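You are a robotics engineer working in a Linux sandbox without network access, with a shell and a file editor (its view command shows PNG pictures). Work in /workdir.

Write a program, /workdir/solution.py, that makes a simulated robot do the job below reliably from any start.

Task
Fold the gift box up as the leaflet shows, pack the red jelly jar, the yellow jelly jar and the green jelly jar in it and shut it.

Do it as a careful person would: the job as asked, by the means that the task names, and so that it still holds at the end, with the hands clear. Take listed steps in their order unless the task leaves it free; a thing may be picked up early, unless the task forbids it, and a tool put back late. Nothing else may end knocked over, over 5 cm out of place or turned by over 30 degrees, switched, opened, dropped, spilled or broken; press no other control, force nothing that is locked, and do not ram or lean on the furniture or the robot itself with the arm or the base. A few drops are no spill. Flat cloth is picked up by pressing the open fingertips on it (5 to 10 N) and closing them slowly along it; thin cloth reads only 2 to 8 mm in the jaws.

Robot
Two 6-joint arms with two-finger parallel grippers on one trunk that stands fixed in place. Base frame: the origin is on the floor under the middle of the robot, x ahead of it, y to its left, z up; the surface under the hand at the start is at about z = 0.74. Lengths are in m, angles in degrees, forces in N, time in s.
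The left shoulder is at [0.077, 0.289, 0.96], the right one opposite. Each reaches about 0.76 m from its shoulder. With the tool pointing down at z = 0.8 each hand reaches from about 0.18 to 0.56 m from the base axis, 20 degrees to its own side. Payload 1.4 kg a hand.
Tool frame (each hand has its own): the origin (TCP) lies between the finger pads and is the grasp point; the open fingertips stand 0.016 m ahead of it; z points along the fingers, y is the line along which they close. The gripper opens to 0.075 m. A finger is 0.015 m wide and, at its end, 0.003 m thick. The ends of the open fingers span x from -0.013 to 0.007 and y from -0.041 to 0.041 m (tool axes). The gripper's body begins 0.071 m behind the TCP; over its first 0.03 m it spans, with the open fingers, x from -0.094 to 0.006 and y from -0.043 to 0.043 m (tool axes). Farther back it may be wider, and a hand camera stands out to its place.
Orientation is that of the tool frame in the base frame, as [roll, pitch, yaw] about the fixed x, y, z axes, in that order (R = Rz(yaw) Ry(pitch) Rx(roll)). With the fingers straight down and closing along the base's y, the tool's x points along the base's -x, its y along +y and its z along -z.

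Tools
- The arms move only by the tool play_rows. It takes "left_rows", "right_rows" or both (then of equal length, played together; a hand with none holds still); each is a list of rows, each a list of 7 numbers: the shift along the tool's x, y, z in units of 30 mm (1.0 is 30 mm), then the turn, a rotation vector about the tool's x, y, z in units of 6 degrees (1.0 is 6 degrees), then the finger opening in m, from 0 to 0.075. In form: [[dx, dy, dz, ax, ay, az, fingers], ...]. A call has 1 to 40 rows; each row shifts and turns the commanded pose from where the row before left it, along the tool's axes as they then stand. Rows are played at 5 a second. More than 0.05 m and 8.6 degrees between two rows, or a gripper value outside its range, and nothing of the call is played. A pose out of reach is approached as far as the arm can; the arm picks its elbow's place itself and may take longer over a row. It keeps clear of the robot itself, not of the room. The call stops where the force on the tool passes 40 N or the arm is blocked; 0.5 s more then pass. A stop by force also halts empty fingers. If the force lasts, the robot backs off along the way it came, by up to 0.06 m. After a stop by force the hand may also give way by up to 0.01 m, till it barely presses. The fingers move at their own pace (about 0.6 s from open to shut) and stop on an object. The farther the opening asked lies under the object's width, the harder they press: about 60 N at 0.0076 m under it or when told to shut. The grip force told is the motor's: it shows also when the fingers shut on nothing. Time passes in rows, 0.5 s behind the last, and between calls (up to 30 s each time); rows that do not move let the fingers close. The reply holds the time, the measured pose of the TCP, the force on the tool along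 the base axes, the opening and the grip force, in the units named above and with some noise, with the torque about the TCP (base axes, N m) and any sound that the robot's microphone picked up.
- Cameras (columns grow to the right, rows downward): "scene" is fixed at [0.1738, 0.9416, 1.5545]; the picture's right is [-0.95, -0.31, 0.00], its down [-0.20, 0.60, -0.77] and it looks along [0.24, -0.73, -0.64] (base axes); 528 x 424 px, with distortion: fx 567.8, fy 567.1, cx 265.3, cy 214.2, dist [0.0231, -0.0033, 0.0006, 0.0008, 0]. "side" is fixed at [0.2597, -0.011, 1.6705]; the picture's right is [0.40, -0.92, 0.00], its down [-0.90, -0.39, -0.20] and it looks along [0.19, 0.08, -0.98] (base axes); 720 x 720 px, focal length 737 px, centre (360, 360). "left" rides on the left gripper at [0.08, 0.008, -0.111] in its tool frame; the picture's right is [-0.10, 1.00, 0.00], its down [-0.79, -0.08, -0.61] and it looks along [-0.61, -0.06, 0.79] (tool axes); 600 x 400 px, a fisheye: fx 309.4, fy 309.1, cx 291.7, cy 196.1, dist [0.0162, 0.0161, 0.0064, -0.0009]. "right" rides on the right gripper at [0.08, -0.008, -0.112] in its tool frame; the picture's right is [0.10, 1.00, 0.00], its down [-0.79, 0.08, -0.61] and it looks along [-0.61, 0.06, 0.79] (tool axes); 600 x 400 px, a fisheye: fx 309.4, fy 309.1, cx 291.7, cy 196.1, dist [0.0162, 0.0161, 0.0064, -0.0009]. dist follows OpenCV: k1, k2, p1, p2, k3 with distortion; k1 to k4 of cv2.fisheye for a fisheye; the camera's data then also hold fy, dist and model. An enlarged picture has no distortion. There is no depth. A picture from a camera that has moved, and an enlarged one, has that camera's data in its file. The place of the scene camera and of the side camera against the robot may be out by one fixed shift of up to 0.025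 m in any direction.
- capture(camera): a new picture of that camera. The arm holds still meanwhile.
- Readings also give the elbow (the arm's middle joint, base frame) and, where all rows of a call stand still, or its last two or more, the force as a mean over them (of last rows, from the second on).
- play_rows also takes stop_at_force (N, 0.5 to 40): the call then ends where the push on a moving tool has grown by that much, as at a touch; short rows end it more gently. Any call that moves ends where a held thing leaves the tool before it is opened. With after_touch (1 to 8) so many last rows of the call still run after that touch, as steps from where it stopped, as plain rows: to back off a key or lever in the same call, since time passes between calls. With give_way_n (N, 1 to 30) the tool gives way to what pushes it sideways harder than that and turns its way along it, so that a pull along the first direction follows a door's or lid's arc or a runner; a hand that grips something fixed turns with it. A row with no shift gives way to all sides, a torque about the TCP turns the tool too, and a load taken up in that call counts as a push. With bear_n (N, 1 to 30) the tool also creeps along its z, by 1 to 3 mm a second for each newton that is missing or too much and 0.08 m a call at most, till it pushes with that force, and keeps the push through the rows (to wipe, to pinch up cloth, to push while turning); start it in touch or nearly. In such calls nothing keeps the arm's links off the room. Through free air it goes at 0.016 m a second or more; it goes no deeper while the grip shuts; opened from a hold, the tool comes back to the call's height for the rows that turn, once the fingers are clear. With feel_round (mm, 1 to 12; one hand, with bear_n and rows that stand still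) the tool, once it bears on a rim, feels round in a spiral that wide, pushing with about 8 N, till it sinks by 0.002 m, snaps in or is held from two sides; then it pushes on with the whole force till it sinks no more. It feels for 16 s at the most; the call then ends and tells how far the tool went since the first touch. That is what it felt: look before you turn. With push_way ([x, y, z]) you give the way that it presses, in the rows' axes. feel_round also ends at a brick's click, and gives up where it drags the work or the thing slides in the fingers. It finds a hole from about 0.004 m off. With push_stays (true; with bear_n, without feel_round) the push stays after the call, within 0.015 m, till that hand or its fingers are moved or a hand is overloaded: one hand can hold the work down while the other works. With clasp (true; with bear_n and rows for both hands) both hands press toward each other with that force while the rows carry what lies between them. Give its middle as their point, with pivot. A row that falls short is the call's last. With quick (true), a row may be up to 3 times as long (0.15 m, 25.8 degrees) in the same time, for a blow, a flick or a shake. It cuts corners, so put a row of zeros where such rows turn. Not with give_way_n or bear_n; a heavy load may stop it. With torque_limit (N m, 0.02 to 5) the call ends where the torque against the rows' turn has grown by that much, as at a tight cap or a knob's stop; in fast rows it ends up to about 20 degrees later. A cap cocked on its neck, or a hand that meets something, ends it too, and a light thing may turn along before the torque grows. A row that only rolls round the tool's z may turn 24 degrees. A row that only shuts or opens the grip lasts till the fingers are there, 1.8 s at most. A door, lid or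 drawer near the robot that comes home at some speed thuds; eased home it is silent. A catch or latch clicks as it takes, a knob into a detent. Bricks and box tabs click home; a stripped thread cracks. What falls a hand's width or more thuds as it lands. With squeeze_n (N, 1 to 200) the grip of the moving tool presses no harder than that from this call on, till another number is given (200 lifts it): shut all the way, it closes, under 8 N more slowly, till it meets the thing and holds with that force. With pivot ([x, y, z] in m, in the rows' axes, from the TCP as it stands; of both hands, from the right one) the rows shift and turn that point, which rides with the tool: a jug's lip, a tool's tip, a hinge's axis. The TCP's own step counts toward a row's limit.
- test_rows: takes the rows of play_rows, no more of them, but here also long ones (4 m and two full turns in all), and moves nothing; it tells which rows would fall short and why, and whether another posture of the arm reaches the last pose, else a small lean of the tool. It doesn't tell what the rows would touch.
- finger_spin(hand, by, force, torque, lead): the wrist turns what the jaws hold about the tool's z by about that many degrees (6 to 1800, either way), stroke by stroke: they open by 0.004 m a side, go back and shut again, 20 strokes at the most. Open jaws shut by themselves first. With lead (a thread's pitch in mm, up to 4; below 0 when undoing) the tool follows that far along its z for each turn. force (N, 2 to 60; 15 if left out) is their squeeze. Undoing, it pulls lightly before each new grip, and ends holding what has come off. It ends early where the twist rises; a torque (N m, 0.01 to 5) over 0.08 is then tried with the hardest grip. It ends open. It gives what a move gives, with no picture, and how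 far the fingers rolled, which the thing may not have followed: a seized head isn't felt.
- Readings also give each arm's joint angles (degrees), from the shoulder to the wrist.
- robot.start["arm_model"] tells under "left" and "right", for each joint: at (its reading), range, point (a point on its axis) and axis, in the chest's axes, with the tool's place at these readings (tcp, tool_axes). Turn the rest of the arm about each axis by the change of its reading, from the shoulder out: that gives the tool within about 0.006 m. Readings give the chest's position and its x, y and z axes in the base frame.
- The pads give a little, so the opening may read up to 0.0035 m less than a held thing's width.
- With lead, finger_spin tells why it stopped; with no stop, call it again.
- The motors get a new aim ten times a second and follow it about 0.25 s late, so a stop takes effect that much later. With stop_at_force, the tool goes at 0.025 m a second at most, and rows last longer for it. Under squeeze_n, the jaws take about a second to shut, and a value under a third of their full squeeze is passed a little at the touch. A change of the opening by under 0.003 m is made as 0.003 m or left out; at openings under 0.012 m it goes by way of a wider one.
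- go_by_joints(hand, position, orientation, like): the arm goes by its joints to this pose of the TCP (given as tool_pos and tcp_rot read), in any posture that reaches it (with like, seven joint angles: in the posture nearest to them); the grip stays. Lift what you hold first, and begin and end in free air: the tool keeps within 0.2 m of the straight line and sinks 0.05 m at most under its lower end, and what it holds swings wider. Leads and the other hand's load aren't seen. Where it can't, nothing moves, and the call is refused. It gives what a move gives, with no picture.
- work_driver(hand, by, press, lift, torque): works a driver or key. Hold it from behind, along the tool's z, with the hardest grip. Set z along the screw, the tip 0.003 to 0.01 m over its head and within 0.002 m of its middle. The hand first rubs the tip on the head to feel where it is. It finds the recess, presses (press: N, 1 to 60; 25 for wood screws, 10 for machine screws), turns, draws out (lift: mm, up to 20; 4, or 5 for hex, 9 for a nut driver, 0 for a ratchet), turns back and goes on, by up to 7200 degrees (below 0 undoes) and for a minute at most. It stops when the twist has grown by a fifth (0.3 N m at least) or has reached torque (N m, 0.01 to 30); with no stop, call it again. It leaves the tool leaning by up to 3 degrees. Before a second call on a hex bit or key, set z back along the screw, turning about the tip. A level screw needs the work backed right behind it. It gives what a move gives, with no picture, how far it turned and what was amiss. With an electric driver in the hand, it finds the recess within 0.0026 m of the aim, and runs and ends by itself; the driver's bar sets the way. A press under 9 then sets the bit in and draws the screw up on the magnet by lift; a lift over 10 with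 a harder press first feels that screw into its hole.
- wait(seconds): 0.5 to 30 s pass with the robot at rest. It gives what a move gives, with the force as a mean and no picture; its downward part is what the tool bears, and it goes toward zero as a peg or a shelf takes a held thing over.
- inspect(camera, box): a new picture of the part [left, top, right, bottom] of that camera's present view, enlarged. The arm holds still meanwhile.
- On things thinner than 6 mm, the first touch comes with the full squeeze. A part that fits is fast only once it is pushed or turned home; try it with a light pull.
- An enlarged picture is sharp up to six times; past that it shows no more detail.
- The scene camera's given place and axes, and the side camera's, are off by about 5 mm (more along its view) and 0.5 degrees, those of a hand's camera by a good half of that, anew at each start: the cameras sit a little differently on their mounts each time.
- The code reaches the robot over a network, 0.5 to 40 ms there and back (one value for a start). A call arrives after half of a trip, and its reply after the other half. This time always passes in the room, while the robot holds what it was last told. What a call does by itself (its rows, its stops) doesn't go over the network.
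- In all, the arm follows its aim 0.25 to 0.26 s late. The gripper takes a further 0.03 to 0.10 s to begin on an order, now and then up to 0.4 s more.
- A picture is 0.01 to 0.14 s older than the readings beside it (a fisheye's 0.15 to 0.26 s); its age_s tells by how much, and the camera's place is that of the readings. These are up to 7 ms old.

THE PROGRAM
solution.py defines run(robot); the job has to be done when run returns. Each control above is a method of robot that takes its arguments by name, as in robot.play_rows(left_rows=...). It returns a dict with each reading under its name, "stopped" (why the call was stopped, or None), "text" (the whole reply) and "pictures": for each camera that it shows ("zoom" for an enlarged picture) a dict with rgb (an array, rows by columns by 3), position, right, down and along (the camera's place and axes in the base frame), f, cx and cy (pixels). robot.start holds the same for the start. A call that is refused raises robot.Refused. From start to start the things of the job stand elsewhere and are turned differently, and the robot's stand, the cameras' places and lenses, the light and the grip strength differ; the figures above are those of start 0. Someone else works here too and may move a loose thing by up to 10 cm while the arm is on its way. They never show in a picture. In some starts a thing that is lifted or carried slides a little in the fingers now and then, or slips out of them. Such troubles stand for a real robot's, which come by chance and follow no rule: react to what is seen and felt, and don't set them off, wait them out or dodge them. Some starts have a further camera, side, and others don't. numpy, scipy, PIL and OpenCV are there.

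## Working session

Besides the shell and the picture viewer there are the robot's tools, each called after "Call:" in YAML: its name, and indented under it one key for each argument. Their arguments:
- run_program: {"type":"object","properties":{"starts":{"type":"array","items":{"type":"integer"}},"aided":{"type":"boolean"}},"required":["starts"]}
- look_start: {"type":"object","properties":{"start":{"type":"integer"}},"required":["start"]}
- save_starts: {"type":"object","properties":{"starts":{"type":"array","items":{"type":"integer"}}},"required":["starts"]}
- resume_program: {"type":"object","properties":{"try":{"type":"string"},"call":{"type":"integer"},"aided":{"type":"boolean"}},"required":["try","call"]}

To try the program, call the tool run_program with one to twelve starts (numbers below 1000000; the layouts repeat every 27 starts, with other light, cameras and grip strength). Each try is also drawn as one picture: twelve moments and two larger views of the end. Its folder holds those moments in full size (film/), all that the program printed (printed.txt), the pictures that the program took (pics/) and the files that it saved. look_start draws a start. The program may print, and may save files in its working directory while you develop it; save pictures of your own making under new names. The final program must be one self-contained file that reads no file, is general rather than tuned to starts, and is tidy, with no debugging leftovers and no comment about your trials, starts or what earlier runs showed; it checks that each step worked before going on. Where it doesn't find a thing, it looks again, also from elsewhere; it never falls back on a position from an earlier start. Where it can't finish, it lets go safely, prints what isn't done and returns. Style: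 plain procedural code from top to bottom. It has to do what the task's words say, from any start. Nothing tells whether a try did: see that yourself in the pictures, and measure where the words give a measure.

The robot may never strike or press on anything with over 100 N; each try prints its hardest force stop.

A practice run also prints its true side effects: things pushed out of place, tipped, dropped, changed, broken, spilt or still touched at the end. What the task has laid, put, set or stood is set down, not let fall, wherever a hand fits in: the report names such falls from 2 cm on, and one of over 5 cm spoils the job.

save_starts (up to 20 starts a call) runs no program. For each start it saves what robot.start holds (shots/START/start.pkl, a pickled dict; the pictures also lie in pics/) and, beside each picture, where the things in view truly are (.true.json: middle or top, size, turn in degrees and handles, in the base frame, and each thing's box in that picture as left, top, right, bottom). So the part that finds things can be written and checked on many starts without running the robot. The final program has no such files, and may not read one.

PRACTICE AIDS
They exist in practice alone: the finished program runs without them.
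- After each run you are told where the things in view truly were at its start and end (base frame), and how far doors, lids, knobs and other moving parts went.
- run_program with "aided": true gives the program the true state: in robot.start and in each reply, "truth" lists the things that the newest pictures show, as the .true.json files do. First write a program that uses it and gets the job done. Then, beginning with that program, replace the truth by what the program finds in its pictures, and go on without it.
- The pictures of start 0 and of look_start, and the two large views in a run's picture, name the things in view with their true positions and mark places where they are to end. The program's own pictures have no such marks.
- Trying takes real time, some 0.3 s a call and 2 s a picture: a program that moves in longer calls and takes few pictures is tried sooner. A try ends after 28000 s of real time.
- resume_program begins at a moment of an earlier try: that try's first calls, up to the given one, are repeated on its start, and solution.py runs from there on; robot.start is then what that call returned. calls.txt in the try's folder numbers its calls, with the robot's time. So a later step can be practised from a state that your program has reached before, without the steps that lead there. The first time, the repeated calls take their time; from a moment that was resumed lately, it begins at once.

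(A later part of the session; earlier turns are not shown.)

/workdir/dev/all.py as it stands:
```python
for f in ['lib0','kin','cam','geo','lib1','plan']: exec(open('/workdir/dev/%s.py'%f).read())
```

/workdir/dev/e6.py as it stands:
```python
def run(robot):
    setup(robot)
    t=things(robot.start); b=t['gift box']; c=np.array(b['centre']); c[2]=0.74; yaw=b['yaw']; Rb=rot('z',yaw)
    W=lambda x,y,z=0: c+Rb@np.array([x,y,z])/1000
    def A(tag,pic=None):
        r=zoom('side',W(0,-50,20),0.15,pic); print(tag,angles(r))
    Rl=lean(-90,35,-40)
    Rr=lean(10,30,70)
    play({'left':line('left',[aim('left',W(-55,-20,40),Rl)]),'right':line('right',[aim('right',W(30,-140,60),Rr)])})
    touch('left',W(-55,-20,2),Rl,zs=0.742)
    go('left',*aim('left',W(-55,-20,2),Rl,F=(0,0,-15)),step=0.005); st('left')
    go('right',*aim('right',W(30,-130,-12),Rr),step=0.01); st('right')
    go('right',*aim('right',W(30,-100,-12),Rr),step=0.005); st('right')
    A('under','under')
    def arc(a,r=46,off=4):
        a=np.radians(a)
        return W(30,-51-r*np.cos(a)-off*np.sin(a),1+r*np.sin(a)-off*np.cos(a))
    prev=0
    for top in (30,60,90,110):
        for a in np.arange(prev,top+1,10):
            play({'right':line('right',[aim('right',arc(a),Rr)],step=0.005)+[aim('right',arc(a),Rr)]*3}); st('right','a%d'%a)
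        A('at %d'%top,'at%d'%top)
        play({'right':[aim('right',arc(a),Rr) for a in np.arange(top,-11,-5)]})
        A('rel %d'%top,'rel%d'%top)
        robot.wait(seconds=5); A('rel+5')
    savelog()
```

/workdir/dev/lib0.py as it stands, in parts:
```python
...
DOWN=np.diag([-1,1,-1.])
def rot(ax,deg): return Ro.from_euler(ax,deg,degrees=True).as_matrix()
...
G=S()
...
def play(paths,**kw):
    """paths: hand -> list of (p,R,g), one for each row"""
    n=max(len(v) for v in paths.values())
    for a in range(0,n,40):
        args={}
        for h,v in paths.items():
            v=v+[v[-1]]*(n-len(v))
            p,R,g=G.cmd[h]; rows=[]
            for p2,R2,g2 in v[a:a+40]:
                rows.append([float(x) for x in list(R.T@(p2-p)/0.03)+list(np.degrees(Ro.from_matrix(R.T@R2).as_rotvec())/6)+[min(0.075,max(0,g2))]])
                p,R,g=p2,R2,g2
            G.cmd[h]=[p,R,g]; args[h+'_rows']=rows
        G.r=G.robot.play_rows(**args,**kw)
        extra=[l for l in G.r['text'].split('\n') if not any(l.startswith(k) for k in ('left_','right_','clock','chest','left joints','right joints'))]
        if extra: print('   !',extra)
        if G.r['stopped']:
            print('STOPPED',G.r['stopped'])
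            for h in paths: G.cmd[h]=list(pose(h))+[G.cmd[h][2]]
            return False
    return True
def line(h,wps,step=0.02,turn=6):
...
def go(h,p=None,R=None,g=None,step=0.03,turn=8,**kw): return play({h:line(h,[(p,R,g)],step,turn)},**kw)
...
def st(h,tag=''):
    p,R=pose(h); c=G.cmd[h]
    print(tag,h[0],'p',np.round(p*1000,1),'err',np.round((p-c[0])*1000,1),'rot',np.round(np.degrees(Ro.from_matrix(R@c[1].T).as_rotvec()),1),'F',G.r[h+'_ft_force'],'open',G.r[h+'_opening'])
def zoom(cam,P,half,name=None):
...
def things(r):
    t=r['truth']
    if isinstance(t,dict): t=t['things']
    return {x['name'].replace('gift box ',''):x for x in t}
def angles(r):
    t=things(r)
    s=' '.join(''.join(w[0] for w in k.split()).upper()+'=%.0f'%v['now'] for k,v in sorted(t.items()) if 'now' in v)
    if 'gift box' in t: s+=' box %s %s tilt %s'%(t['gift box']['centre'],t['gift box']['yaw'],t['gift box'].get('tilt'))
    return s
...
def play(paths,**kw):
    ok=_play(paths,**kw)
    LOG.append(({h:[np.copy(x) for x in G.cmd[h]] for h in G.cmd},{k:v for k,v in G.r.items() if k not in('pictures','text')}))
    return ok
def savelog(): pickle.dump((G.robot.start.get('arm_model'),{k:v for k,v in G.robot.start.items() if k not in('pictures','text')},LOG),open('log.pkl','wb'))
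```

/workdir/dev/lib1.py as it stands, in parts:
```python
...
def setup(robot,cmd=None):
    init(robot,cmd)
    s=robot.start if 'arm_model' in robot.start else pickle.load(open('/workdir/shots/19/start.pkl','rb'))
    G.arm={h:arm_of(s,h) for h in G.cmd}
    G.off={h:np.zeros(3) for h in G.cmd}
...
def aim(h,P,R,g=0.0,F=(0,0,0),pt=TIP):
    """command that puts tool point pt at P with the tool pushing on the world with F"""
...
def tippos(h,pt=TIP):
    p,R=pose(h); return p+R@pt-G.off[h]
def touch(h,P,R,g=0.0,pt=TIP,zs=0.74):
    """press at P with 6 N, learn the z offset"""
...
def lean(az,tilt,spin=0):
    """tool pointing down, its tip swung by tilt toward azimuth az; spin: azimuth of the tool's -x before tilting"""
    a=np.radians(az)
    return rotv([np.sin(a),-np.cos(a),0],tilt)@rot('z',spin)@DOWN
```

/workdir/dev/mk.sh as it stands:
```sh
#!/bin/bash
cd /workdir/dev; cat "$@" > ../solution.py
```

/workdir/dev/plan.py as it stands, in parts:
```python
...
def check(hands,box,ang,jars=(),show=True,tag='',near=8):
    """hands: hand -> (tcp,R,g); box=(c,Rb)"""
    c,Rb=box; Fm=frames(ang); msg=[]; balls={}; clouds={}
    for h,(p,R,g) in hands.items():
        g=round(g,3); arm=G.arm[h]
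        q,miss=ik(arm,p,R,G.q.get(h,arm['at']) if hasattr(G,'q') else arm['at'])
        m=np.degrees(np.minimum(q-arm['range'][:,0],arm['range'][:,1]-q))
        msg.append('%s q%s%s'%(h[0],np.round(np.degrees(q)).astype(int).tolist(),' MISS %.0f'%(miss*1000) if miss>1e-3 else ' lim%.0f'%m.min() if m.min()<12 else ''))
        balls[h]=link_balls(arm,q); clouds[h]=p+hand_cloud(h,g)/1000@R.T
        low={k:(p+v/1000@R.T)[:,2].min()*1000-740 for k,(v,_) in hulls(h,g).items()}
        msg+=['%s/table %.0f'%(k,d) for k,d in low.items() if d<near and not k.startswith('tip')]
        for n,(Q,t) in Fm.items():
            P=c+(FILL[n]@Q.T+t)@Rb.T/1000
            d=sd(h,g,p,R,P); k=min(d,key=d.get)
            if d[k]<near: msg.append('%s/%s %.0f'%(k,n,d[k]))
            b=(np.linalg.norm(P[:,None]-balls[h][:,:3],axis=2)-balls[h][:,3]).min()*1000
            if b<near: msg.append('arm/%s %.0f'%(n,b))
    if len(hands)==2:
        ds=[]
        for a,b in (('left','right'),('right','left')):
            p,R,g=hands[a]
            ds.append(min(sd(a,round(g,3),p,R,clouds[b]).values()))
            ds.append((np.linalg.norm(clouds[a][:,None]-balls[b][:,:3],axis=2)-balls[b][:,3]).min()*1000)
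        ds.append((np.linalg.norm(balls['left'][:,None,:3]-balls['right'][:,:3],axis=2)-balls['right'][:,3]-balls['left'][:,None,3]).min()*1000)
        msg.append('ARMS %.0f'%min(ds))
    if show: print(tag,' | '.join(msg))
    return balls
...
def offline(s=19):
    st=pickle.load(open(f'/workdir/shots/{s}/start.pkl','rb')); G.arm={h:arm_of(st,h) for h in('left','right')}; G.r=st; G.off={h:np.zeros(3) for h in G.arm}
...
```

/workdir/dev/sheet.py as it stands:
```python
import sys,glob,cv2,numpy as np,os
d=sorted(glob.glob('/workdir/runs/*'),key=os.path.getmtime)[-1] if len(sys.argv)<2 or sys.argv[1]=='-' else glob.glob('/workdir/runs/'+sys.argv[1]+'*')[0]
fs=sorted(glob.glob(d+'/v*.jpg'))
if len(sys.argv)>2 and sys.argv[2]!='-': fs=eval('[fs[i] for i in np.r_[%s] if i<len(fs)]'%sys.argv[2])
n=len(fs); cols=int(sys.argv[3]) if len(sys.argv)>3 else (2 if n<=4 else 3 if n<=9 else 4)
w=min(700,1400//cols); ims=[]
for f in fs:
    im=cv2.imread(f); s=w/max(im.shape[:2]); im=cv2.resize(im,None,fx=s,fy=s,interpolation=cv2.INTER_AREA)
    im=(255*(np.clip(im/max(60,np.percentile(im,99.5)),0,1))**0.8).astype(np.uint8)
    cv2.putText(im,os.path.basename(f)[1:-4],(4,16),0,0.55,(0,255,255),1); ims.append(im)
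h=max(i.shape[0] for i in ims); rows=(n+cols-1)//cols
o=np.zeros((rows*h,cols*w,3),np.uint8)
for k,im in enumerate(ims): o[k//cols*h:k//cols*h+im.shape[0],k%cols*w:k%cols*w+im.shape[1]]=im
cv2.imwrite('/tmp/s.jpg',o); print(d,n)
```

Call:
run_program:
  starts: [1]
  aided: true

```text
start 1: the program ran to its end; ended at 103 s after 63 calls; force stops 0; side effects: gift is still touched; picture: runs/015_start1/film.png
truly, at the start (base frame, m): gift box middle [0.377, 0.115, 0.741], turned -95.0 degrees; red jelly jar middle [0.525, -0.103, 0.761], turned 81.0 degrees; gift box inside top [0.381, 0.115, 0.742], turned -95.0 degrees; yellow jelly jar middle [0.586, -0.174, 0.761], turned -56.0 degrees; green jelly jar middle [0.445, -0.146, 0.761], turned 115.0 degrees; gift box front wall middle [0.298, 0.122, 0.741], turned to -0.0 degrees (shut 90.0, open 0.0); gift box right inner wall middle [0.363, -0.066, 0.741], turned to -0.0 degrees (shut 90.0, open 0.0); gift box left front ear middle [0.308, 0.232, 0.741], turned to -0.0 degrees (shut 90.0, open 0.0); gift box right wall top middle [0.365, -0.035, 0.741], turned to -0.0 degrees (shut 90.0, open 0.0); gift box left outer wall middle [0.387, 0.235, 0.741], turned to -0.0 degrees (shut 90.0, open 0.0); gift box left wall top middle [0.389, 0.266, 0.741], turned to -0.0 degrees (shut 90.0, open 0.0); gift box right outer wall middle [0.368, -0.004, 0.741], turned to -0.0 degrees (shut 90.0, open 0.0); gift box right front ear middle [0.29, 0.011, 0.741], turned to -0.0 degrees (shut 90.0, open 0.0); gift box back wall middle [0.457, 0.109, 0.741], turned to -0.0 degrees (shut 90.0, open 0.0); gift box left inner wall middle [0.391, 0.297, 0.741], turned to -0.0 degrees (shut 90.0, open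 0.0); gift box left back ear middle [0.464, 0.22, 0.741], turned to 0.0 degrees (shut 90.0, open 0.0)
truly, at the end (base frame, m): gift box middle [0.377, 0.115, 0.741], turned -94.0 degrees; red jelly jar middle [0.525, -0.103, 0.761], turned 81.0 degrees; gift box inside top [0.381, 0.115, 0.742], turned -94.0 degrees; yellow jelly jar middle [0.586, -0.174, 0.761], turned -56.0 degrees; green jelly jar middle [0.445, -0.146, 0.761], turned 115.0 degrees; gift box left outer wall middle [0.386, 0.235, 0.741], turned to 0.0 degrees (shut 90.0, open 0.0); gift box right front ear middle [0.29, 0.011, 0.741], turned to 0.0 degrees (shut 90.0, open 0.0); gift box left front ear middle [0.307, 0.232, 0.741], turned to 0.0 degrees (shut 90.0, open 0.0); gift box front wall middle [0.297, 0.122, 0.741], turned to 0.0 degrees (shut 90.0, open 0.0); gift box left wall top middle [0.389, 0.266, 0.741], turned to -0.0 degrees (shut 90.0, open 0.0); gift box left back ear middle [0.464, 0.22, 0.741], turned to 0.0 degrees (shut 90.0, open 0.0); gift box left inner wall middle [0.391, 0.297, 0.741], turned to -0.0 degrees (shut 90.0, open 0.0); gift box back wall middle [0.457, 0.109, 0.741], turned to -0.0 degrees (shut 90.0, open 0.0); gift box right outer wall middle [0.367, -0.004, 0.741], turned to 0.0 degrees (shut 90.0, open 0.0); gift box right wall top middle [0.365, -0.036, 0.741], turned to -0.0 degrees (shut 90.0, open 0.0); gift box right inner wall middle [0.363, -0.066, 0.741], turned to -0.0 degrees (shut 90.0, open 0.0)
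truly, parts that move: gift box front wall turns from 90 (shut) to 0 (open) degrees: -0 at the start, -0 to -0 on the way, 0 at the end; gift box right inner wall turns from 90 (shut) to 0 (open) degrees: -0 at the start, -0 to -0 on the way, -0 at the end; gift box left front ear turns from 90 (shut) to 0 (open) degrees: -0 at the start, -0 to -0 on the way, 0 at the end; gift box right wall top turns from 90 (shut) to 0 (open) degrees: -0 at the start, -0 to -0 on the way, -0 at the end; gift box left outer wall turns from 90 (shut) to 0 (open) degrees: -0 at the start, -0 to -0 on the way, 0 at the end; gift box left wall top turns from 90 (shut) to 0 (open) degrees: -0 at the start, -0 to -0 on the way, -0 at the end; gift box right outer wall turns from 90 (shut) to 0 (open) degrees: -0 at the start, -0 to -0 on the way, 0 at the end; gift box right front ear turns from 90 (shut) to 0 (open) degrees: -0 at the start, -0 to -0 on the way, 0 at the end
 823.1] err [  7.5 -40.2  41.7] rot [ 1.7  3.7 -8.5] F [0.6, 0.2, -0.9] open 0.0
a50 r p [291.5  49.8 829.1] err [  8.3 -41.2  41.6] rot [ 1.7  3.5 -8.6] F [-0.2, 0.7, -0.8] open 0.0
a60 r p [299.1  47.9 834.4] err [  9.8 -42.6  41.7] rot [ 1.8  3.3 -8.6] F [0.6, 0.9, 0.1] open 0.0
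a70 r p [305.6  45.8 837.8] err [  9.3 -44.1  41.1] rot [ 1.7  3.4 -8.7] F [-0.5, -0.2, -0.8] open 0.0
a80 r p [313.   44.7 841. ] err [  9.2 -44.5  41.5] rot [ 1.8  3.3 -8.6] F [0.1, -0.1, -0.6] open 0.0
a90 r p [320.8  42.2 842.8] err [  9.1 -46.3  41.9] rot [ 1.8  3.4 -8.6] F [0.0, -1.2, -0.6] open 0.0
at 90 BW=-0 FW=0 LBE=0 LFE=0 LIW=-0 LOW=0 LWT=-0 RFE=0 RIW=-0 ROW=0 RWT=-0 box [0.377, 0.115, 0.741] -94.0 tilt 0
rel 90 BW=-0 FW=0 LBE=0 LFE=0 LIW=-0 LOW=0 LWT=-0 RFE=0 RIW=-0 ROW=0 RWT=-0 box [0.377, 0.115, 0.741] -94.0 tilt 0
rel+5 BW=-0 FW=0 LBE=0 LFE=0 LIW=-0 LOW=0 LWT=-0 RFE=0 RIW=-0 ROW=0 RWT=-0 box [0.377, 0.115, 0.741] -94.0 tilt 0
a0 r p [276.3  53.5 792.8] err [  6.4 -38.7  41.9] rot [ 1.6  3.9 -8. ] F [1.4, 0.5, -0.5] open 0.0
a10 r p [276.6  53.5 801. ] err [  6.7 -38.7  42.1] rot [ 1.6  3.9 -8.1] F [0.4, -0.5, -1.5] open 0.0
a20 r p [277.9  52.5 808.8] err [  6.6 -39.6  42. ] rot [ 1.7  3.9 -8.3] F [0.1, 1.0, -1.1] open 0.0
a30 r p [280.8  52.2 816.8] err [  6.8 -39.6  42.4] rot [ 1.8  3.8 -8.4] F [-0.4, 0.3, -0.5] open 0.0
a40 r p [285.7  51.2 822.9] err [  7.7 -40.3  41.5] rot [ 1.8  3.7 -8.5] F [-0.1, 0.7, -0.4] open 0.0
a50 r p [291.9  50.  828.5] err [  8.7 -41.   41. ] rot [ 1.7  3.5 -8.6] F [-0.8, -0.2, -0.3] open 0.0
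a60 r p [298.3  48.2 833.9] err [  9.  -42.3  41.2] rot [ 1.7  3.4 -8.6] F [0.0, 1.2, -1.5] open 0.0
a70 r p [305.2  45.8 837.8] err [  8.9 -44.1  41.1] rot [ 1.7  3.4 -8.7] F [0.2, 0.3, -0.9] open 0.0
a80 r p [312.4  44.1 840.1] err [  8.6 -45.1  40.6] rot [ 1.7  3.4 -8.6] F [-0.6, 0.0, -0.5] open 0.0
a90 r p [320.9  43.1 842.8] err [  9.2 -45.4  41.9] rot [ 1.9  3.4 -8.6] F [-1.6, -0.4, -0.3] open 0.0
a100 r p [327.6  40.  842.8] err [  7.9 -47.8  41.9] rot [ 1.7  3.5 -8.6] F [-0.4, -0.5, 0.4] open 0.0
a110 r p [334.6  37.7 840.2] err [  7.  -49.4  40.7] rot [ 1.6  3.4 -8.7] F [0.0, -2.1, 0.2] open 0.0
at 110 BW=-0 FW=0 LBE=0 LFE=0 LIW=-0 LOW=0 LWT=-0 RFE=0 RIW=-0 ROW=0 RWT=-0 box [0.377, 0.115, 0.741] -94.0 tilt 0
rel 110 BW=-0 FW=0 LBE=0 LFE=0 LIW=-0 LOW=0 LWT=-0 RFE=0 RIW=-0 ROW=0 RWT=-0 box [0.377, 0.115, 0.741] -94.0 tilt 0
rel+5 BW=-0 FW=0 LBE=0 LFE=0 LIW=-0 LOW=0 LWT=-0 RFE=0 RIW=-0 ROW=0 RWT=-0 box [0.377, 0.115, 0.741] -94.0 tilt 0
```

```bash
cd /workdir; head -30 runs/015_start1/printed.txt | cut -c1-400; python3 dev/sheet.py - 0:4 2
```

```text
   ! ["right hand out of reach, approached as far as the arm can: row 16 (row 16: the arm would meet the robot's body; short by 0.02 m and 4.0 degrees)"]
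touch left off [0.     0.     0.0033] [0.4, 1.9, 6.5]
 l p [361.5 182.  756.6] err [ -1.3 -12.3   9.1] rot [-4.4  1.2  0.7] F [2.9, -0.6, 12.7] open 0.0
   ! ["right hand out of reach, approached as far as the arm can: row 5 (row 5: the arm would meet the robot's body; short by 0.004 m and 0.0 degrees)"]
 r p [242.9  62.4 791. ] err [  5.9 -32.7  49.1] rot [ 1.9  3.9 -8.5] F [-1.3, 3.0, 8.1] open 0.0
 r p [271.8  54.6 786.8] err [  4.9 -37.8  44.9] rot [ 1.7  4.  -8.4] F [-1.9, -1.5, 1.0] open 0.0
under BW=-0 FW=0 LBE=0 LFE=0 LIW=-0 LOW=0 LWT=-0 RFE=0 RIW=-0 ROW=-0 RWT=-0 box [0.377, 0.115, 0.741] -95.0 tilt 0
a0 r p [275.9  53.8 792.7] err [  6.  -38.4  41.8] rot [ 1.8  3.8 -8.5] F [-0.4, 0.6, -0.5] open 0.0
a10 r p [277.1  53.9 801.6] err [  7.2 -38.3  42.7] rot [ 1.8  3.8 -8.4] F [-0.5, 0.4, 0.0] open 0.0
a20 r p [278.5  53.5 809.9] err [  7.2 -38.6  43.1] rot [ 1.8  3.7 -8.6] F [-0.8, -0.8, -0.2] open 0.0
a30 r p [281.8  52.  817.2] err [  7.8 -39.8  42.8] rot [ 1.8  3.7 -8.6] F [0.3, 0.1, -0.4] open 0.0
at 30 BW=-0 FW=0 LBE=0 LFE=0 LIW=-0 LOW=0 LWT=-0 RFE=0 RIW=-0 ROW=-0 RWT=-0 box [0.377, 0.115, 0.741] -95.0 tilt 0
rel 30 BW=-0 FW=0 LBE=0 LFE=0 LIW=-0 LOW=0 LWT=-0 RFE=0 RIW=-0 ROW=-0 RWT=-0 box [0.377, 0.115, 0.741] -95.0 tilt 0
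rel+5 BW=-0 FW=0 LBE=0 LFE=0 LIW=-0 LOW=0 LWT=-0 RFE=0 RIW=-0 ROW=-0 RWT=-0 box [0.377, 0.115, 0.741] -95.0 tilt 0
a0 r p [277.4  53.5 793.3] err [  7.5 -38.7  42.4] rot [ 1.6  3.7 -8.1] F [-0.4, -0.1, 0.2] open 0.0
a10 r p [277.3  53.2 801.4] err [  7.4 -39.   42.5] rot [ 1.5  3.8 -8.1] F [0.7, -0.1, 0.1] open 0.0
a20 r p [278.5  52.7 809.4] err [  7.2 -39.4  42.6] rot [ 1.6  3.7 -8.2] F [-0.1, 0.0, -1.2] open 0.0
a30 r p [281.6  52.1 816.7] err [  7.6 -39.7  42.3] rot [ 1.8  3.6 -8.5] F [-0.9, 0.7, 0.0] open 0.0
a40 r p [286.   50.8 823.1] err [  8.  -40.7  41.7] rot [ 1.7  3.5 -8.5] F [-0.8, -0.1, 0.1] open 0.0
a50 r p [292.3  48.9 829.4] err [  9.1 -42.1  41.9] rot [ 1.6  3.4 -8.7] F [-0.6, -0.9, -0.4] open 0.0
a60 r p [298.3  48.2 834.2] err [  9.  -42.3  41.5] rot [ 1.8  3.3 -8.6] F [-0.1, 1.3, 0.0] open 0.0
at 60 BW=-0 FW=0 LBE=0 LFE=0 LIW=-0 LOW=0 LWT=-0 RFE=0 RIW=-0 ROW=0 RWT=-0 box [0.377, 0.115, 0.741] -95.0 tilt 0
rel 60 BW=-0 FW=0 LBE=0 LFE=0 LIW=-0 LOW=0 LWT=-0 RFE=0 RIW=-0 ROW=0 RWT=-0 box [0.377, 0.115, 0.741] -94.0 tilt 0
rel+5 BW=-0 FW=0 LBE=0 LFE=0 LIW=-0 LOW=0 LWT=-0 RFE=0 RIW=-0 ROW=0 RWT=-0 box [0.377, 0.115, 0.741] -94.0 tilt 0
a0 r p [276.9  54.3 793.4] err [  7.  -37.9  42.5] rot [ 1.6  3.9 -8. ] F [0.5, 1.8, -0.1] open 0.0
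a10 r p [277.2  54.3 801.4] err [  7.3 -37.9  42.5] rot [ 1.6  3.9 -8. ] F [0.4, 0.4, -0.7] open 0.0
a20 r p [278.5  52.9 808.9] err [  7.2 -39.2  42.1] rot [ 1.6  3.9 -8.2] F [-0.1, 0.3, -0.8] open 0.0
a30 r p [281.7  52.7 816.7] err [  7.7 -39.1  42.3] rot [ 1.8  3.8 -8.4] F [-0.5, 0.1, -1.1] open 0.0
a40 r p [285.5  51.3 823.1] err [  7.5 -40.2  41.7] rot [ 1.7  3.7 -8.5] F [0.6, 0.2, -0.9] open 0.0
a50 r p [291.5  49.8 829.1] err [  8.3 -41.2  41.6] rot [ 1.7  3.5 -8.6] F [-0.2, 0.7, -0.8] open 0.0
/workdir/runs/015_start1 4
```

View /workdir/runs/015_start1/film.png

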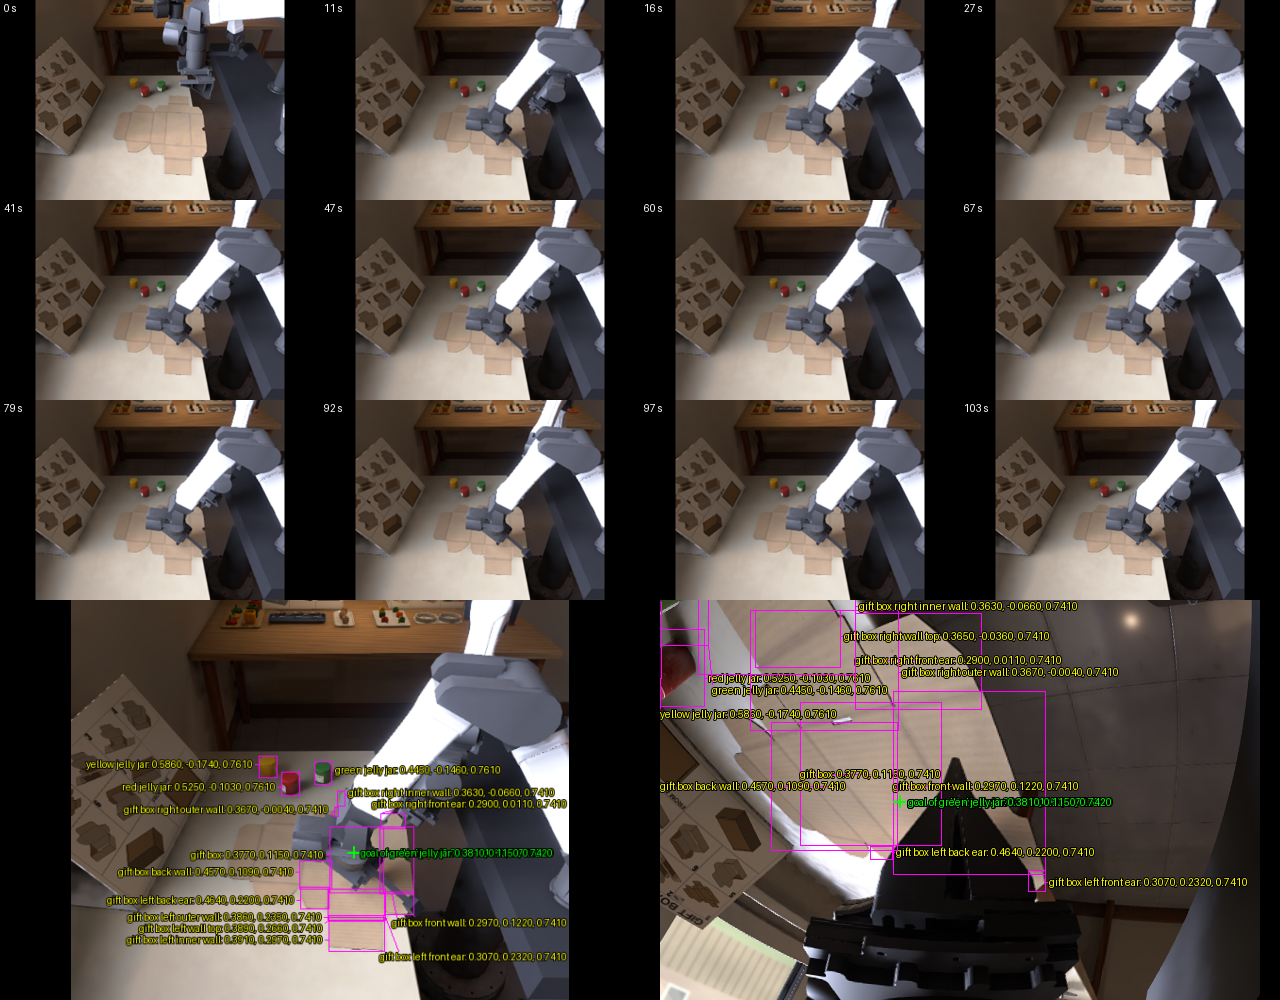

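```bash
cd /workdir; python3 - <<'EOF'
s=open('dev/lib0.py').read()
s=s.replace("        if extra: print('   !',extra)\n","        if extra: print('   !',extra)\n        if 'out of reach' in G.r['text'] and not getattr(G,'lax',0): raise SystemExit('clamped')\n")
open('dev/lib0.py','w').write(s)
EOF
cat > /tmp/t.py <<'EOF'
exec(open('/workdir/dev/all.py').read())
offline(1)
c=np.array([0.377,0.115,0.74]); Rb=rot('z',-95)
W=lambda x,y,z=0: c+Rb@np.array([x,y,z])/1000
for Rr in (lean(90,35,40),lean(90,40,0),lean(90,35,60)):
  for Rl in (lean(-10,25,-70),lean(-20,25,-45),lean(-30,20,-30)):
    for a,P in ((0,W(-60,-100,-12)),(90,W(-60,-55,47))):
        check({'right':at(W(55,-20,2),Rr),'left':at(P,Rl)},(c,Rb),{'front':a})
EOF
python3 /tmp/t.py
```

```text
 r q[41, 46, 99, 10, 64, 6] | tip-1/base -1 | l q[42, 19, 156, -16, 103, -30] | tip-1/front -2 | ARMS 49
 r q[41, 46, 99, 10, 64, 6] | tip-1/base -1 | l q[36, 9, 145, 4, 101, -36] | tip+1/front -1 | ARMS 34
 r q[41, 46, 99, 10, 64, 6] | tip-1/base -1 | l q[34, 16, 157, -17, 96, -12] | tip+1/front -2 | ARMS 56
 r q[41, 46, 99, 10, 64, 6] | tip-1/base -1 | l q[29, 7, 144, 4, 94, -17] | tip+1/front -1 | ARMS 40
 r q[41, 46, 99, 10, 64, 6] | tip-1/base -1 | l q[27, 17, 152, -9, 89, -2] | tip-1/front -2 | ARMS 45
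 r q[41, 46, 99, 10, 64, 6] | tip-1/base -1 | l q[24, 10, 138, 12, 88, -6] | tip-1/front -2 | ARMS 31
 r q[36, 48, 104, 2, 59, 44] | tip-1/base 1 | l q[42, 19, 156, -16, 103, -30] | tip-1/front -2 | ARMS 48
 r q[36, 48, 104, 2, 59, 44] | tip-1/base 1 | l q[36, 9, 145, 4, 101, -36] | tip+1/front -1 | ARMS 49
 r q[36, 48, 104, 2, 59, 44] | tip-1/base 1 | l q[34, 16, 157, -17, 96, -12] | tip+1/front -2 | ARMS 50
 r q[36, 48, 104, 2, 59, 44] | tip-1/base 1 | l q[29, 7, 144, 4, 94, -17] | tip+1/front -1 | ARMS 51
 r q[36, 48, 104, 2, 59, 44] | tip-1/base 1 | l q[27, 17, 152, -9, 89, -2] | tip-1/front -2 | ARMS 51
 r q[36, 48, 104, 2, 59, 44] | tip-1/base 1 | l q[24, 10, 138, 12, 88, -6] | tip-1/front -2 | ARMS 61
 r q[43, 45, 100, 9, 65, -12] | tip-1/base -1 | l q[42, 19, 156, -16, 103, -30] | tip-1/front -2 | ARMS 35
 r q[43, 45, 100, 9, 65, -12] | tip-1/base -1 | root+1/fearR 7 | l q[36, 9, 145, 4, 101, -36] | tip+1/front -1 | ARMS 11
 r q[43, 45, 100, 9, 65, -12] | tip-1/base -1 | l q[34, 16, 157, -17, 96, -12] | tip+1/front -2 | ARMS 44
 r q[43, 45, 100, 9, 65, -12] | tip-1/base -1 | root+1/fearR 7 | l q[29, 7, 144, 4, 94, -17] | tip+1/front -1 | ARMS 18
 r q[43, 45, 100, 9, 65, -12] | tip-1/base -1 | l q[27, 17, 152, -9, 89, -2] | tip-1/front -2 | ARMS 35
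 r q[43, 45, 100, 9, 65, -12] | tip-1/base -1 | root+1/fearR 7 | l q[24, 10, 138, 12, 88, -6] | tip-1/front -2 | ARMS 14
```

```bash
cd /workdir; python3 - <<'EOF'
s=open('dev/e6.py').read()
s=s.replace("Rl=lean(-90,35,-40)","Rl=lean(90,40,0)").replace("Rr=lean(10,30,70)","Rr=lean(-20,25,-45)")
s=s.replace("'left'","'TMP'").replace("'right'","'left'").replace("'TMP'","'right'").replace("W(-55,","W(55,").replace("W(30,","W(-60,")
open('dev/e6.py','w').write(s)
EOF
dev/mk.sh lib0.py kin.py lib1.py e6.py
```

```text
(no output)
```

Call:
run_program:
  starts: [1]
  aided: true

```text
start 1: the program crashed; ended at 13 s after 11 calls; force stops 0; side effects: gift is still touched; picture: runs/016_start1/film.png
truly, at the start (base frame, m): gift box middle [0.377, 0.115, 0.741], turned -95.0 degrees; red jelly jar middle [0.525, -0.103, 0.761], turned 81.0 degrees; gift box inside top [0.381, 0.115, 0.742], turned -95.0 degrees; yellow jelly jar middle [0.586, -0.174, 0.761], turned -56.0 degrees; green jelly jar middle [0.445, -0.146, 0.761], turned 115.0 degrees; gift box front wall middle [0.298, 0.122, 0.741], turned to -0.0 degrees (shut 90.0, open 0.0); gift box right inner wall middle [0.363, -0.066, 0.741], turned to -0.0 degrees (shut 90.0, open 0.0); gift box left front ear middle [0.308, 0.232, 0.741], turned to -0.0 degrees (shut 90.0, open 0.0); gift box right wall top middle [0.365, -0.035, 0.741], turned to -0.0 degrees (shut 90.0, open 0.0); gift box left outer wall middle [0.387, 0.235, 0.741], turned to -0.0 degrees (shut 90.0, open 0.0); gift box left wall top middle [0.389, 0.266, 0.741], turned to -0.0 degrees (shut 90.0, open 0.0); gift box right outer wall middle [0.368, -0.004, 0.741], turned to -0.0 degrees (shut 90.0, open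 0.0); gift box right front ear middle [0.29, 0.011, 0.741], turned to -0.0 degrees (shut 90.0, open 0.0); gift box back wall middle [0.457, 0.109, 0.741], turned to -0.0 degrees (shut 90.0, open 0.0); gift box left inner wall middle [0.391, 0.297, 0.741], turned to -0.0 degrees (shut 90.0, open 0.0); gift box left back ear middle [0.464, 0.22, 0.741], turned to 0.0 degrees (shut 90.0, open 0.0)
truly, at the end (base frame, m): gift box middle [0.377, 0.118, 0.741], turned -95.0 degrees; red jelly jar middle [0.525, -0.103, 0.761], turned 81.0 degrees; gift box inside top [0.381, 0.118, 0.742], turned -95.0 degrees; yellow jelly jar middle [0.586, -0.174, 0.761], turned -56.0 degrees; green jelly jar middle [0.445, -0.146, 0.761], turned 115.0 degrees; gift box right outer wall middle [0.367, -0.001, 0.741], turned to 0.0 degrees (shut 90.0, open 0.0); gift box right front ear middle [0.29, 0.014, 0.741], turned to 0.0 degrees (shut 90.0, open 0.0); gift box right wall top middle [0.365, -0.033, 0.741], turned to -0.0 degrees (shut 90.0, open 0.0); gift box front wall middle [0.298, 0.125, 0.741], turned to 0.0 degrees (shut 90.0, open 0.0); gift box left front ear middle [0.308, 0.235, 0.741], turned to 0.0 degrees (shut 90.0, open 0.0); gift box right back ear middle [0.446, 0.002, 0.741], turned to 0.0 degrees (shut 90.0, open 0.0); gift box right inner wall middle [0.362, -0.063, 0.741], turned to -0.0 degrees (shut 90.0, open 0.0); gift box back wall middle [0.457, 0.112, 0.741], turned to -0.0 degrees (shut 90.0, open 0.0); gift box left outer wall middle [0.387, 0.238, 0.741], turned to 0.0 degrees (shut 90.0, open 0.0); gift box left wall top middle [0.39, 0.269, 0.741], turned to -0.0 degrees (shut 90.0, open 0.0); gift box right lid wing middle [0.528, 0.001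, 0.741], turned to 0.0 degrees (shut 90.0, open 0.0)
truly, parts that move: gift box front wall turns from 90 (shut) to 0 (open) degrees: -0 at the start, -0 to -0 on the way, 0 at the end; gift box right inner wall turns from 90 (shut) to 0 (open) degrees: -0 at the start, -0 to -0 on the way, -0 at the end; gift box left front ear turns from 90 (shut) to 0 (open) degrees: -0 at the start, -0 to -0 on the way, 0 at the end; gift box right wall top turns from 90 (shut) to 0 (open) degrees: -0 at the start, -0 to -0 on the way, -0 at the end; gift box left outer wall turns from 90 (shut) to 0 (open) degrees: -0 at the start, -0 to -0 on the way, 0 at the end; gift box left wall top turns from 90 (shut) to 0 (open) degrees: -0 at the start, -0 to -0 on the way, -0 at the end; gift box right outer wall turns from 90 (shut) to 0 (open) degrees: -0 at the start, -0 to -0 on the way, 0 at the end; gift box right front ear turns from 90 (shut) to 0 (open) degrees: -0 at the start, -0 to -0 on the way, 0 at the end
touch right off [ 0.     0.    -0.004] [-0.6, -2.9, 4.8]
 r p [353.1  51.2 747.3] err [ 5.2 21.5 20.8] rot [ 7.4 -0.2  1. ] F [0.6, 1.2, 9.7] open 0.0
   ! ["left hand out of reach, approached as far as the arm can: row 3 (row 3: the arm would meet the robot's body; short by 0.009 m and 0.0 degrees)"]
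clamped
```

```bash
cd /workdir; d=$(ls -dt runs/* | head -1); cat $d/printed.txt | cut -c1-170; python3 dev/sheet.py - - 3
```

```text
touch right off [ 0.     0.    -0.004] [-0.6, -2.9, 4.8]
 r p [353.1  51.2 747.3] err [ 5.2 21.5 20.8] rot [ 7.4 -0.2  1. ] F [0.6, 1.2, 9.7] open 0.0
   ! ["left hand out of reach, approached as far as the arm can: row 3 (row 3: the arm would meet the robot's body; short by 0.009 m and 0.0 degrees)"]
clampedTraceback (most recent call last):
  File "/workdir/dev/sheet.py", line 11, in <module>
    h=max(i.shape[0] for i in ims); rows=(n+cols-1)//cols
ValueError: max() iterable argument is empty
```

```bash
cd /workdir; cat > dev/e7.py <<'EOF'
def rows_for(h,wps):
    p,R,g=G.cmd[h]; rows=[]
    for p2,R2,g2 in wps:
        rows.append([float(x) for x in list(R.T@(p2-p)/0.03)+list(np.degrees(Ro.from_matrix(R.T@R2).as_rotvec())/6)+[g2]]); p,R=p2,R2
    return rows
def run(robot):
    setup(robot)
    go('right',[0.3,-0.45,1.0],DOWN)
    t0=time.time()
    for R,name in ((DOWN,'down'),(rot('z',180-70)@DOWN,'z110'),(rot('z',-90)@DOWN,'z-90'),(lean(0,30,0),'lean30'),(lean(0,30,-90),'lean30,-90')):
      for y in (0.0,0.15,0.3):
        for z in (0.74,0.80):
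            wps=[(np.array([0.40,y,0.9]),R,0.0)]+[(np.array([x,y,z]),R,0.0) for x in np.arange(0.40,0.1,-0.01)]
            r=robot.test_rows(left_rows=rows_for('left',wps))
            print(name,y,z,r['text'][:260] if y>0 or z>0.75 else r)
    print(time.time()-t0)
EOF
dev/mk.sh lib0.py kin.py lib1.py e7.py
```

```text
(no output)
```

Call:
run_program:
  starts: [1]

```text
start 1: the program ran to its end; ended at 4 s after 31 calls; force stops 0; side effects: none; picture: runs/017_start1/film.png
truly, at the start (base frame, m): gift box middle [0.377, 0.115, 0.741], turned -95.0 degrees; red jelly jar middle [0.525, -0.103, 0.761], turned 81.0 degrees; gift box inside top [0.381, 0.115, 0.742], turned -95.0 degrees; yellow jelly jar middle [0.586, -0.174, 0.761], turned -56.0 degrees; green jelly jar middle [0.445, -0.146, 0.761], turned 115.0 degrees; gift box front wall middle [0.298, 0.122, 0.741], turned to -0.0 degrees (shut 90.0, open 0.0); gift box right inner wall middle [0.363, -0.066, 0.741], turned to -0.0 degrees (shut 90.0, open 0.0); gift box left front ear middle [0.308, 0.232, 0.741], turned to -0.0 degrees (shut 90.0, open 0.0); gift box right wall top middle [0.365, -0.035, 0.741], turned to -0.0 degrees (shut 90.0, open 0.0); gift box left outer wall middle [0.387, 0.235, 0.741], turned to -0.0 degrees (shut 90.0, open 0.0); gift box left wall top middle [0.389, 0.266, 0.741], turned to -0.0 degrees (shut 90.0, open 0.0); gift box right outer wall middle [0.368, -0.004, 0.741], turned to -0.0 degrees (shut 90.0, open 0.0); gift box right front ear middle [0.29, 0.011, 0.741], turned to -0.0 degrees (shut 90.0, open 0.0); gift box back wall middle [0.457, 0.109, 0.741], turned to -0.0 degrees (shut 90.0, open 0.0); gift box left inner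 wall middle [0.391, 0.297, 0.741], turned to -0.0 degrees (shut 90.0, open 0.0); gift box left back ear middle [0.464, 0.22, 0.741], turned to 0.0 degrees (shut 90.0, open 0.0)
truly, at the end (base frame, m): gift box middle [0.377, 0.115, 0.741], turned -95.0 degrees; red jelly jar middle [0.525, -0.103, 0.761], turned 81.0 degrees; gift box inside top [0.381, 0.115, 0.742], turned -95.0 degrees; yellow jelly jar middle [0.586, -0.174, 0.761], turned -56.0 degrees; green jelly jar middle [0.445, -0.146, 0.761], turned 115.0 degrees; gift box front wall middle [0.298, 0.122, 0.741], turned to -0.0 degrees (shut 90.0, open 0.0); gift box left front ear middle [0.308, 0.232, 0.741], turned to -0.0 degrees (shut 90.0, open 0.0); gift box left outer wall middle [0.387, 0.235, 0.741], turned to -0.0 degrees (shut 90.0, open 0.0); gift box left wall top middle [0.389, 0.266, 0.741], turned to -0.0 degrees (shut 90.0, open 0.0); gift box right front ear middle [0.29, 0.011, 0.741], turned to -0.0 degrees (shut 90.0, open 0.0); gift box back wall middle [0.457, 0.109, 0.741], turned to -0.0 degrees (shut 90.0, open 0.0); gift box left inner wall middle [0.391, 0.297, 0.741], turned to -0.0 degrees (shut 90.0, open 0.0); gift box left back ear middle [0.464, 0.22, 0.741], turned to 0.0 degrees (shut 90.0, open 0.0); gift box right outer wall middle [0.368, -0.004, 0.741], turned to -0.0 degrees (shut 90.0, open 0.0); gift box right wall top middle [0.365, -0.035, 0.741], turned to -0.0 degrees (shut 90.0, open 0.0); gift box right back ear middle [0.447, -0.001, 0.741], turned to 0.0 degrees (shut 90.0, open 0.0)
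truly, parts that move: gift box front wall turns from 90 (shut) to 0 (open) degrees: -0 at the start, -0 to -0 on the way, -0 at the end; gift box right inner wall turns from 90 (shut) to 0 (open) degrees: -0 at the start, -0 to -0 on the way, -0 at the end; gift box left front ear turns from 90 (shut) to 0 (open) degrees: -0 at the start, -0 to -0 on the way, -0 at the end; gift box right wall top turns from 90 (shut) to 0 (open) degrees: -0 at the start, -0 to -0 on the way, -0 at the end; gift box left outer wall turns from 90 (shut) to 0 (open) degrees: -0 at the start, -0 to -0 on the way, -0 at the end; gift box left wall top turns from 90 (shut) to 0 (open) degrees: -0 at the start, -0 to -0 on the way, -0 at the end; gift box right outer wall turns from 90 (shut) to 0 (open) degrees: -0 at the start, -0 to -0 on the way, -0 at the end; gift box right front ear turns from 90 (shut) to 0 (open) degrees: -0 at the start, -0 to -0 on the way, -0 at the end
21, 22, 23, 24, 25, 26, 27, 28, 29, 30, 31, 32 (row 11: the arm would meet the robot's body; short by 0.005 m and 0.0 degrees; no clear posture reaches the last pose from here)
lean30 0.3 0.74 left hand would fall short: row 11, 12, 13, 14, 15, 16, 17, 18, 19, 20, 21, 22, 23, 24, 25, 26, 27, 28, 29, 30, 31, 32 (row 11: the arm would meet the robot's body; short by 0.005 m and 0.0 degrees; no clear posture reaches the last pose from here)
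lean30 0.3 0.8 left hand would fall short: row 11, 12, 13, 14, 15, 16, 17, 18, 19, 20, 21, 22, 23, 24, 25, 26, 27, 28, 29, 30, 31, 32 (row 11: the arm would meet the robot's body; short by 0.005 m and 0.0 degrees; no clear posture reaches the last pose from here)
lean30,-90 0.0 0.74 {'stopped': None, 'text': "left hand would fall short: row 16, 17, 18, 19, 20, 21, 22, 23, 24, 25, 26, 27, 28, 29, 30, 31, 32 (row 16: the arm would meet the robot's body; short by 0.005 m and 0.0 degrees; no clear posture reaches the last pose from here)", 'left hand would fall short': "row 16, 17, 18, 19, 20, 21, 22, 23, 24, 25, 26, 27, 28, 29, 30, 31, 32 (row 16: the arm would meet the robot's body; short by 0.005 m and 0.0 degrees; no clear posture reaches the last pose from here)", 'pictures': {}}
lean30,-90 0.0 0.8 left hand would fall short: row 17, 18, 19, 20, 21, 22, 23, 24, 25, 26, 27, 28, 29, 30, 31, 32 (row 17: the arm would meet the robot's body; short by 0.004 m and 0.0 degrees; no clear posture reaches the last pose from here)
lean30,-90 0.15 0.74 left hand would fall short: row 16, 17, 18, 19, 20, 21, 22, 23, 24, 25, 26, 27, 28, 29, 30, 31, 32 (row 16: the arm would meet the robot's body; short by 0.005 m and 0.0 degrees; no clear posture reaches the last pose from here)
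lean30,-90 0.15 0.8 left hand would fall short: row 17, 18, 19, 20, 21, 22, 23, 24, 25, 26, 27, 28, 29, 30, 31, 32 (row 17: the arm would meet the robot's body; short by 0.004 m and 0.0 degrees; no clear posture reaches the last pose from here)
lean30,-90 0.3 0.74 left hand would fall short: row 15, 16, 17, 18, 19, 20, 21, 22, 23, 24, 25, 26, 27, 28, 29, 30, 31, 32 (row 15: joint 3 at its end (1 is at the shoulder); short by 0.004 m and 0.0 degrees; no clear posture reaches the last pose from here)
lean30,-90 0.3 0.8 left hand would fall short: row 17, 18, 19, 20, 21, 22, 23, 24, 25, 26, 27, 28, 29, 30, 31, 32 (row 17: joint 3 at its end (1 is at the shoulder); short by 0.006 m and 0.0 degrees; no clear posture reaches the last pose from here)
6.046793699264526
```

```bash
cd /workdir; d=$(ls -dt runs/* | head -1); head -8 $d/printed.txt | cut -c1-1200
```

```text
down 0.0 0.74 {'stopped': None, 'text': "left hand would fall short: row 17, 18, 19, 20, 21, 22, 23, 24, 25, 26, 27, 28, 29, 30, 31, 32 (row 17: the arm would meet the robot's body; short by 0.013 m and 0.0 degrees; no clear posture reaches the last pose from here)", 'left hand would fall short': "row 17, 18, 19, 20, 21, 22, 23, 24, 25, 26, 27, 28, 29, 30, 31, 32 (row 17: the arm would meet the robot's body; short by 0.013 m and 0.0 degrees; no clear posture reaches the last pose from here)", 'pictures': {}}
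down 0.0 0.8 left hand would fall short: row 26, 27, 28, 29, 30, 31, 32 (row 26: the arm would meet the robot's body; short by 0.012 m and 0.0 degrees; no clear posture reaches the last pose from here)
down 0.15 0.74 left hand would fall short: row 17, 18, 19, 20, 21, 22, 23, 24, 25, 26, 27, 28, 29, 30, 31, 32 (row 17: the arm would meet the robot's body; short by 0.012 m and 0.0 degrees; no clear posture reaches the last pose from here)
down 0.15 0.8 left hand would fall short: row 26, 27, 28, 29, 30, 31, 32 (row 26: the arm would meet the robot's body; short by 0.011 m and 0.0 degrees; no clear posture reaches the last pose from here)
down 0.3 0.74 left hand would fall short: row 17, 18, 19, 20, 21, 22, 23, 24, 25, 26, 27, 28, 29, 30, 31, 32 (row 17: the arm would meet the robot's body; short by 0.013 m and 0.0 degrees; no clear posture reaches the last pose from here)
down 0.3 0.8 left hand would fall short: row 21, 22, 23, 24, 25, 26, 27, 28, 29, 30, 31, 32 (row 21: the arm would meet the robot's body; short by 0.006 m and 0.0 degrees; no clear posture reaches the last pose from here)
z110 0.0 0.74 {'stopped': None, 'text': 'left hand would fall short: row 1, 2, 3, 4, 5, 6, 7, 8, 9, 10, 11, 12, 13, 14, 15, 16, 17, 18, 19, 20, 21, 22, 23, 24, 25, 26, 27, 28, 29, 30, 31, 32 (row 1: joint 6 at its end (1 is at the shoulder); short by 0.048 m and 26.0 degrees; no clear posture reaches the last pose from here)', 'left hand would fall short': 'row 1, 2, 3, 4, 5, 6, 7, 8, 9, 10, 11, 12, 13, 14, 15, 16, 17, 18, 19, 20, 21, 22, 23, 24, 25, 26, 27, 28, 29, 30, 31, 32 (row 1: joint 6 at its end (1 is at the shoulder); short by 0.048 m and 26.0 degrees; no clear posture reaches the last pose from here)', 'pictures': {}}
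z110 0.0 0.8 left hand would fall short: row 1, 2, 3, 4, 5, 6, 7, 8, 9, 10, 11, 12, 13, 14, 15, 16, 17, 18, 19, 20, 21, 22, 23, 24, 25, 26, 27, 28, 29, 30, 31, 32 (row 1: joint 6 at its end (1 is at the shoulder); short by 0.048 m and 26.0 degrees; no clear posture reaches
```

```bash
cd /workdir; python3 - <<'EOF'
s=open('dev/plan.py').read()
s=s.replace("        for n,(Q,t) in Fm.items():\n            P=c+","        Pb=np.vstack([np.c_[clouds[h],np.zeros(len(clouds[h]))],balls[h][8:]]); db=(np.maximum(Pb[:,0]-0.15,Pb[:,2]-0.895)-Pb[:,3]).min()*1000\n        if db<near: msg.append('BODY %.0f'%db)\n        for n,(Q,t) in Fm.items():\n            P=c+")
open('dev/plan.py','w').write(s)
EOF
cat > dev/e6.py <<'EOF'
def run(robot):
    setup(robot)
    t=things(robot.start); b=t['gift box']; c=np.array(b['centre']); c[2]=0.74; yaw=b['yaw']; Rb=rot('z',yaw)
    W=lambda x,y,z=0: c+Rb@np.array([x,y,z])/1000
    def A(tag,pic=None):
        r=zoom('side',W(0,-50,20),0.15,pic); print(tag,angles(r)); return things(r)
    Rh=lean(90,40,0)
    Rr=lean(0,30,-80)
    play({'right':line('right',[aim('right',W(55,-20,40),Rh)]),'left':line('left',[aim('left',W(-60,-140,60),Rr)])})
    touch('right',W(55,-20,2),Rh,zs=0.742)
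    go('right',*aim('right',W(55,-20,2),Rh,F=(0,0,-5)),step=0.005); st('right')
    go('right',*aim('right',W(55,-75,2),Rh,F=(0,0,-5)),step=0.005); st('right')
    b=A('slid','slid')['gift box']; c=np.array(b['centre']); c[2]=0.74; yaw=b['yaw']; Rb=rot('z',yaw)
    go('right',*aim('right',tippos('right'),Rh,F=(0,0,-15)),step=0.005); st('right')
    go('left',*aim('left',W(-60,-130,40),Rr),step=0.01); st('left')
    go('left',*aim('left',W(-60,-120,-16),Rr),step=0.01); st('left')
    go('left',*aim('left',W(-60,-103,-16),Rr),step=0.005); st('left')
    A('under','under')
    def arc(a,r=48,off=5):
        a=np.radians(a)
        return W(-60,-51-r*np.cos(a)-off*np.sin(a),1+r*np.sin(a)-off*np.cos(a))
    prev=0
    for top in (30,60,90,110):
        for a in np.arange(prev,top+1,15):
            play({'left':line('left',[aim('left',arc(a),Rr)],step=0.005)+[aim('left',arc(a),Rr)]*4}); st('left','a%d'%a)
        A('at %d'%top,'at%d'%top)
        prev=top-15
        play({'left':[aim('left',arc(a),Rr) for a in np.arange(top,-11,-5)]})
        A('rel %d'%top,'rel%d'%top)
        robot.wait(seconds=5); A('rel+5')
        play({'left':[aim('left',arc(a),Rr) for a in np.arange(-10,prev,5)]})
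    savelog()
EOF
dev/mk.sh lib0.py kin.py lib1.py e6.py
```

```text
(no output)
```

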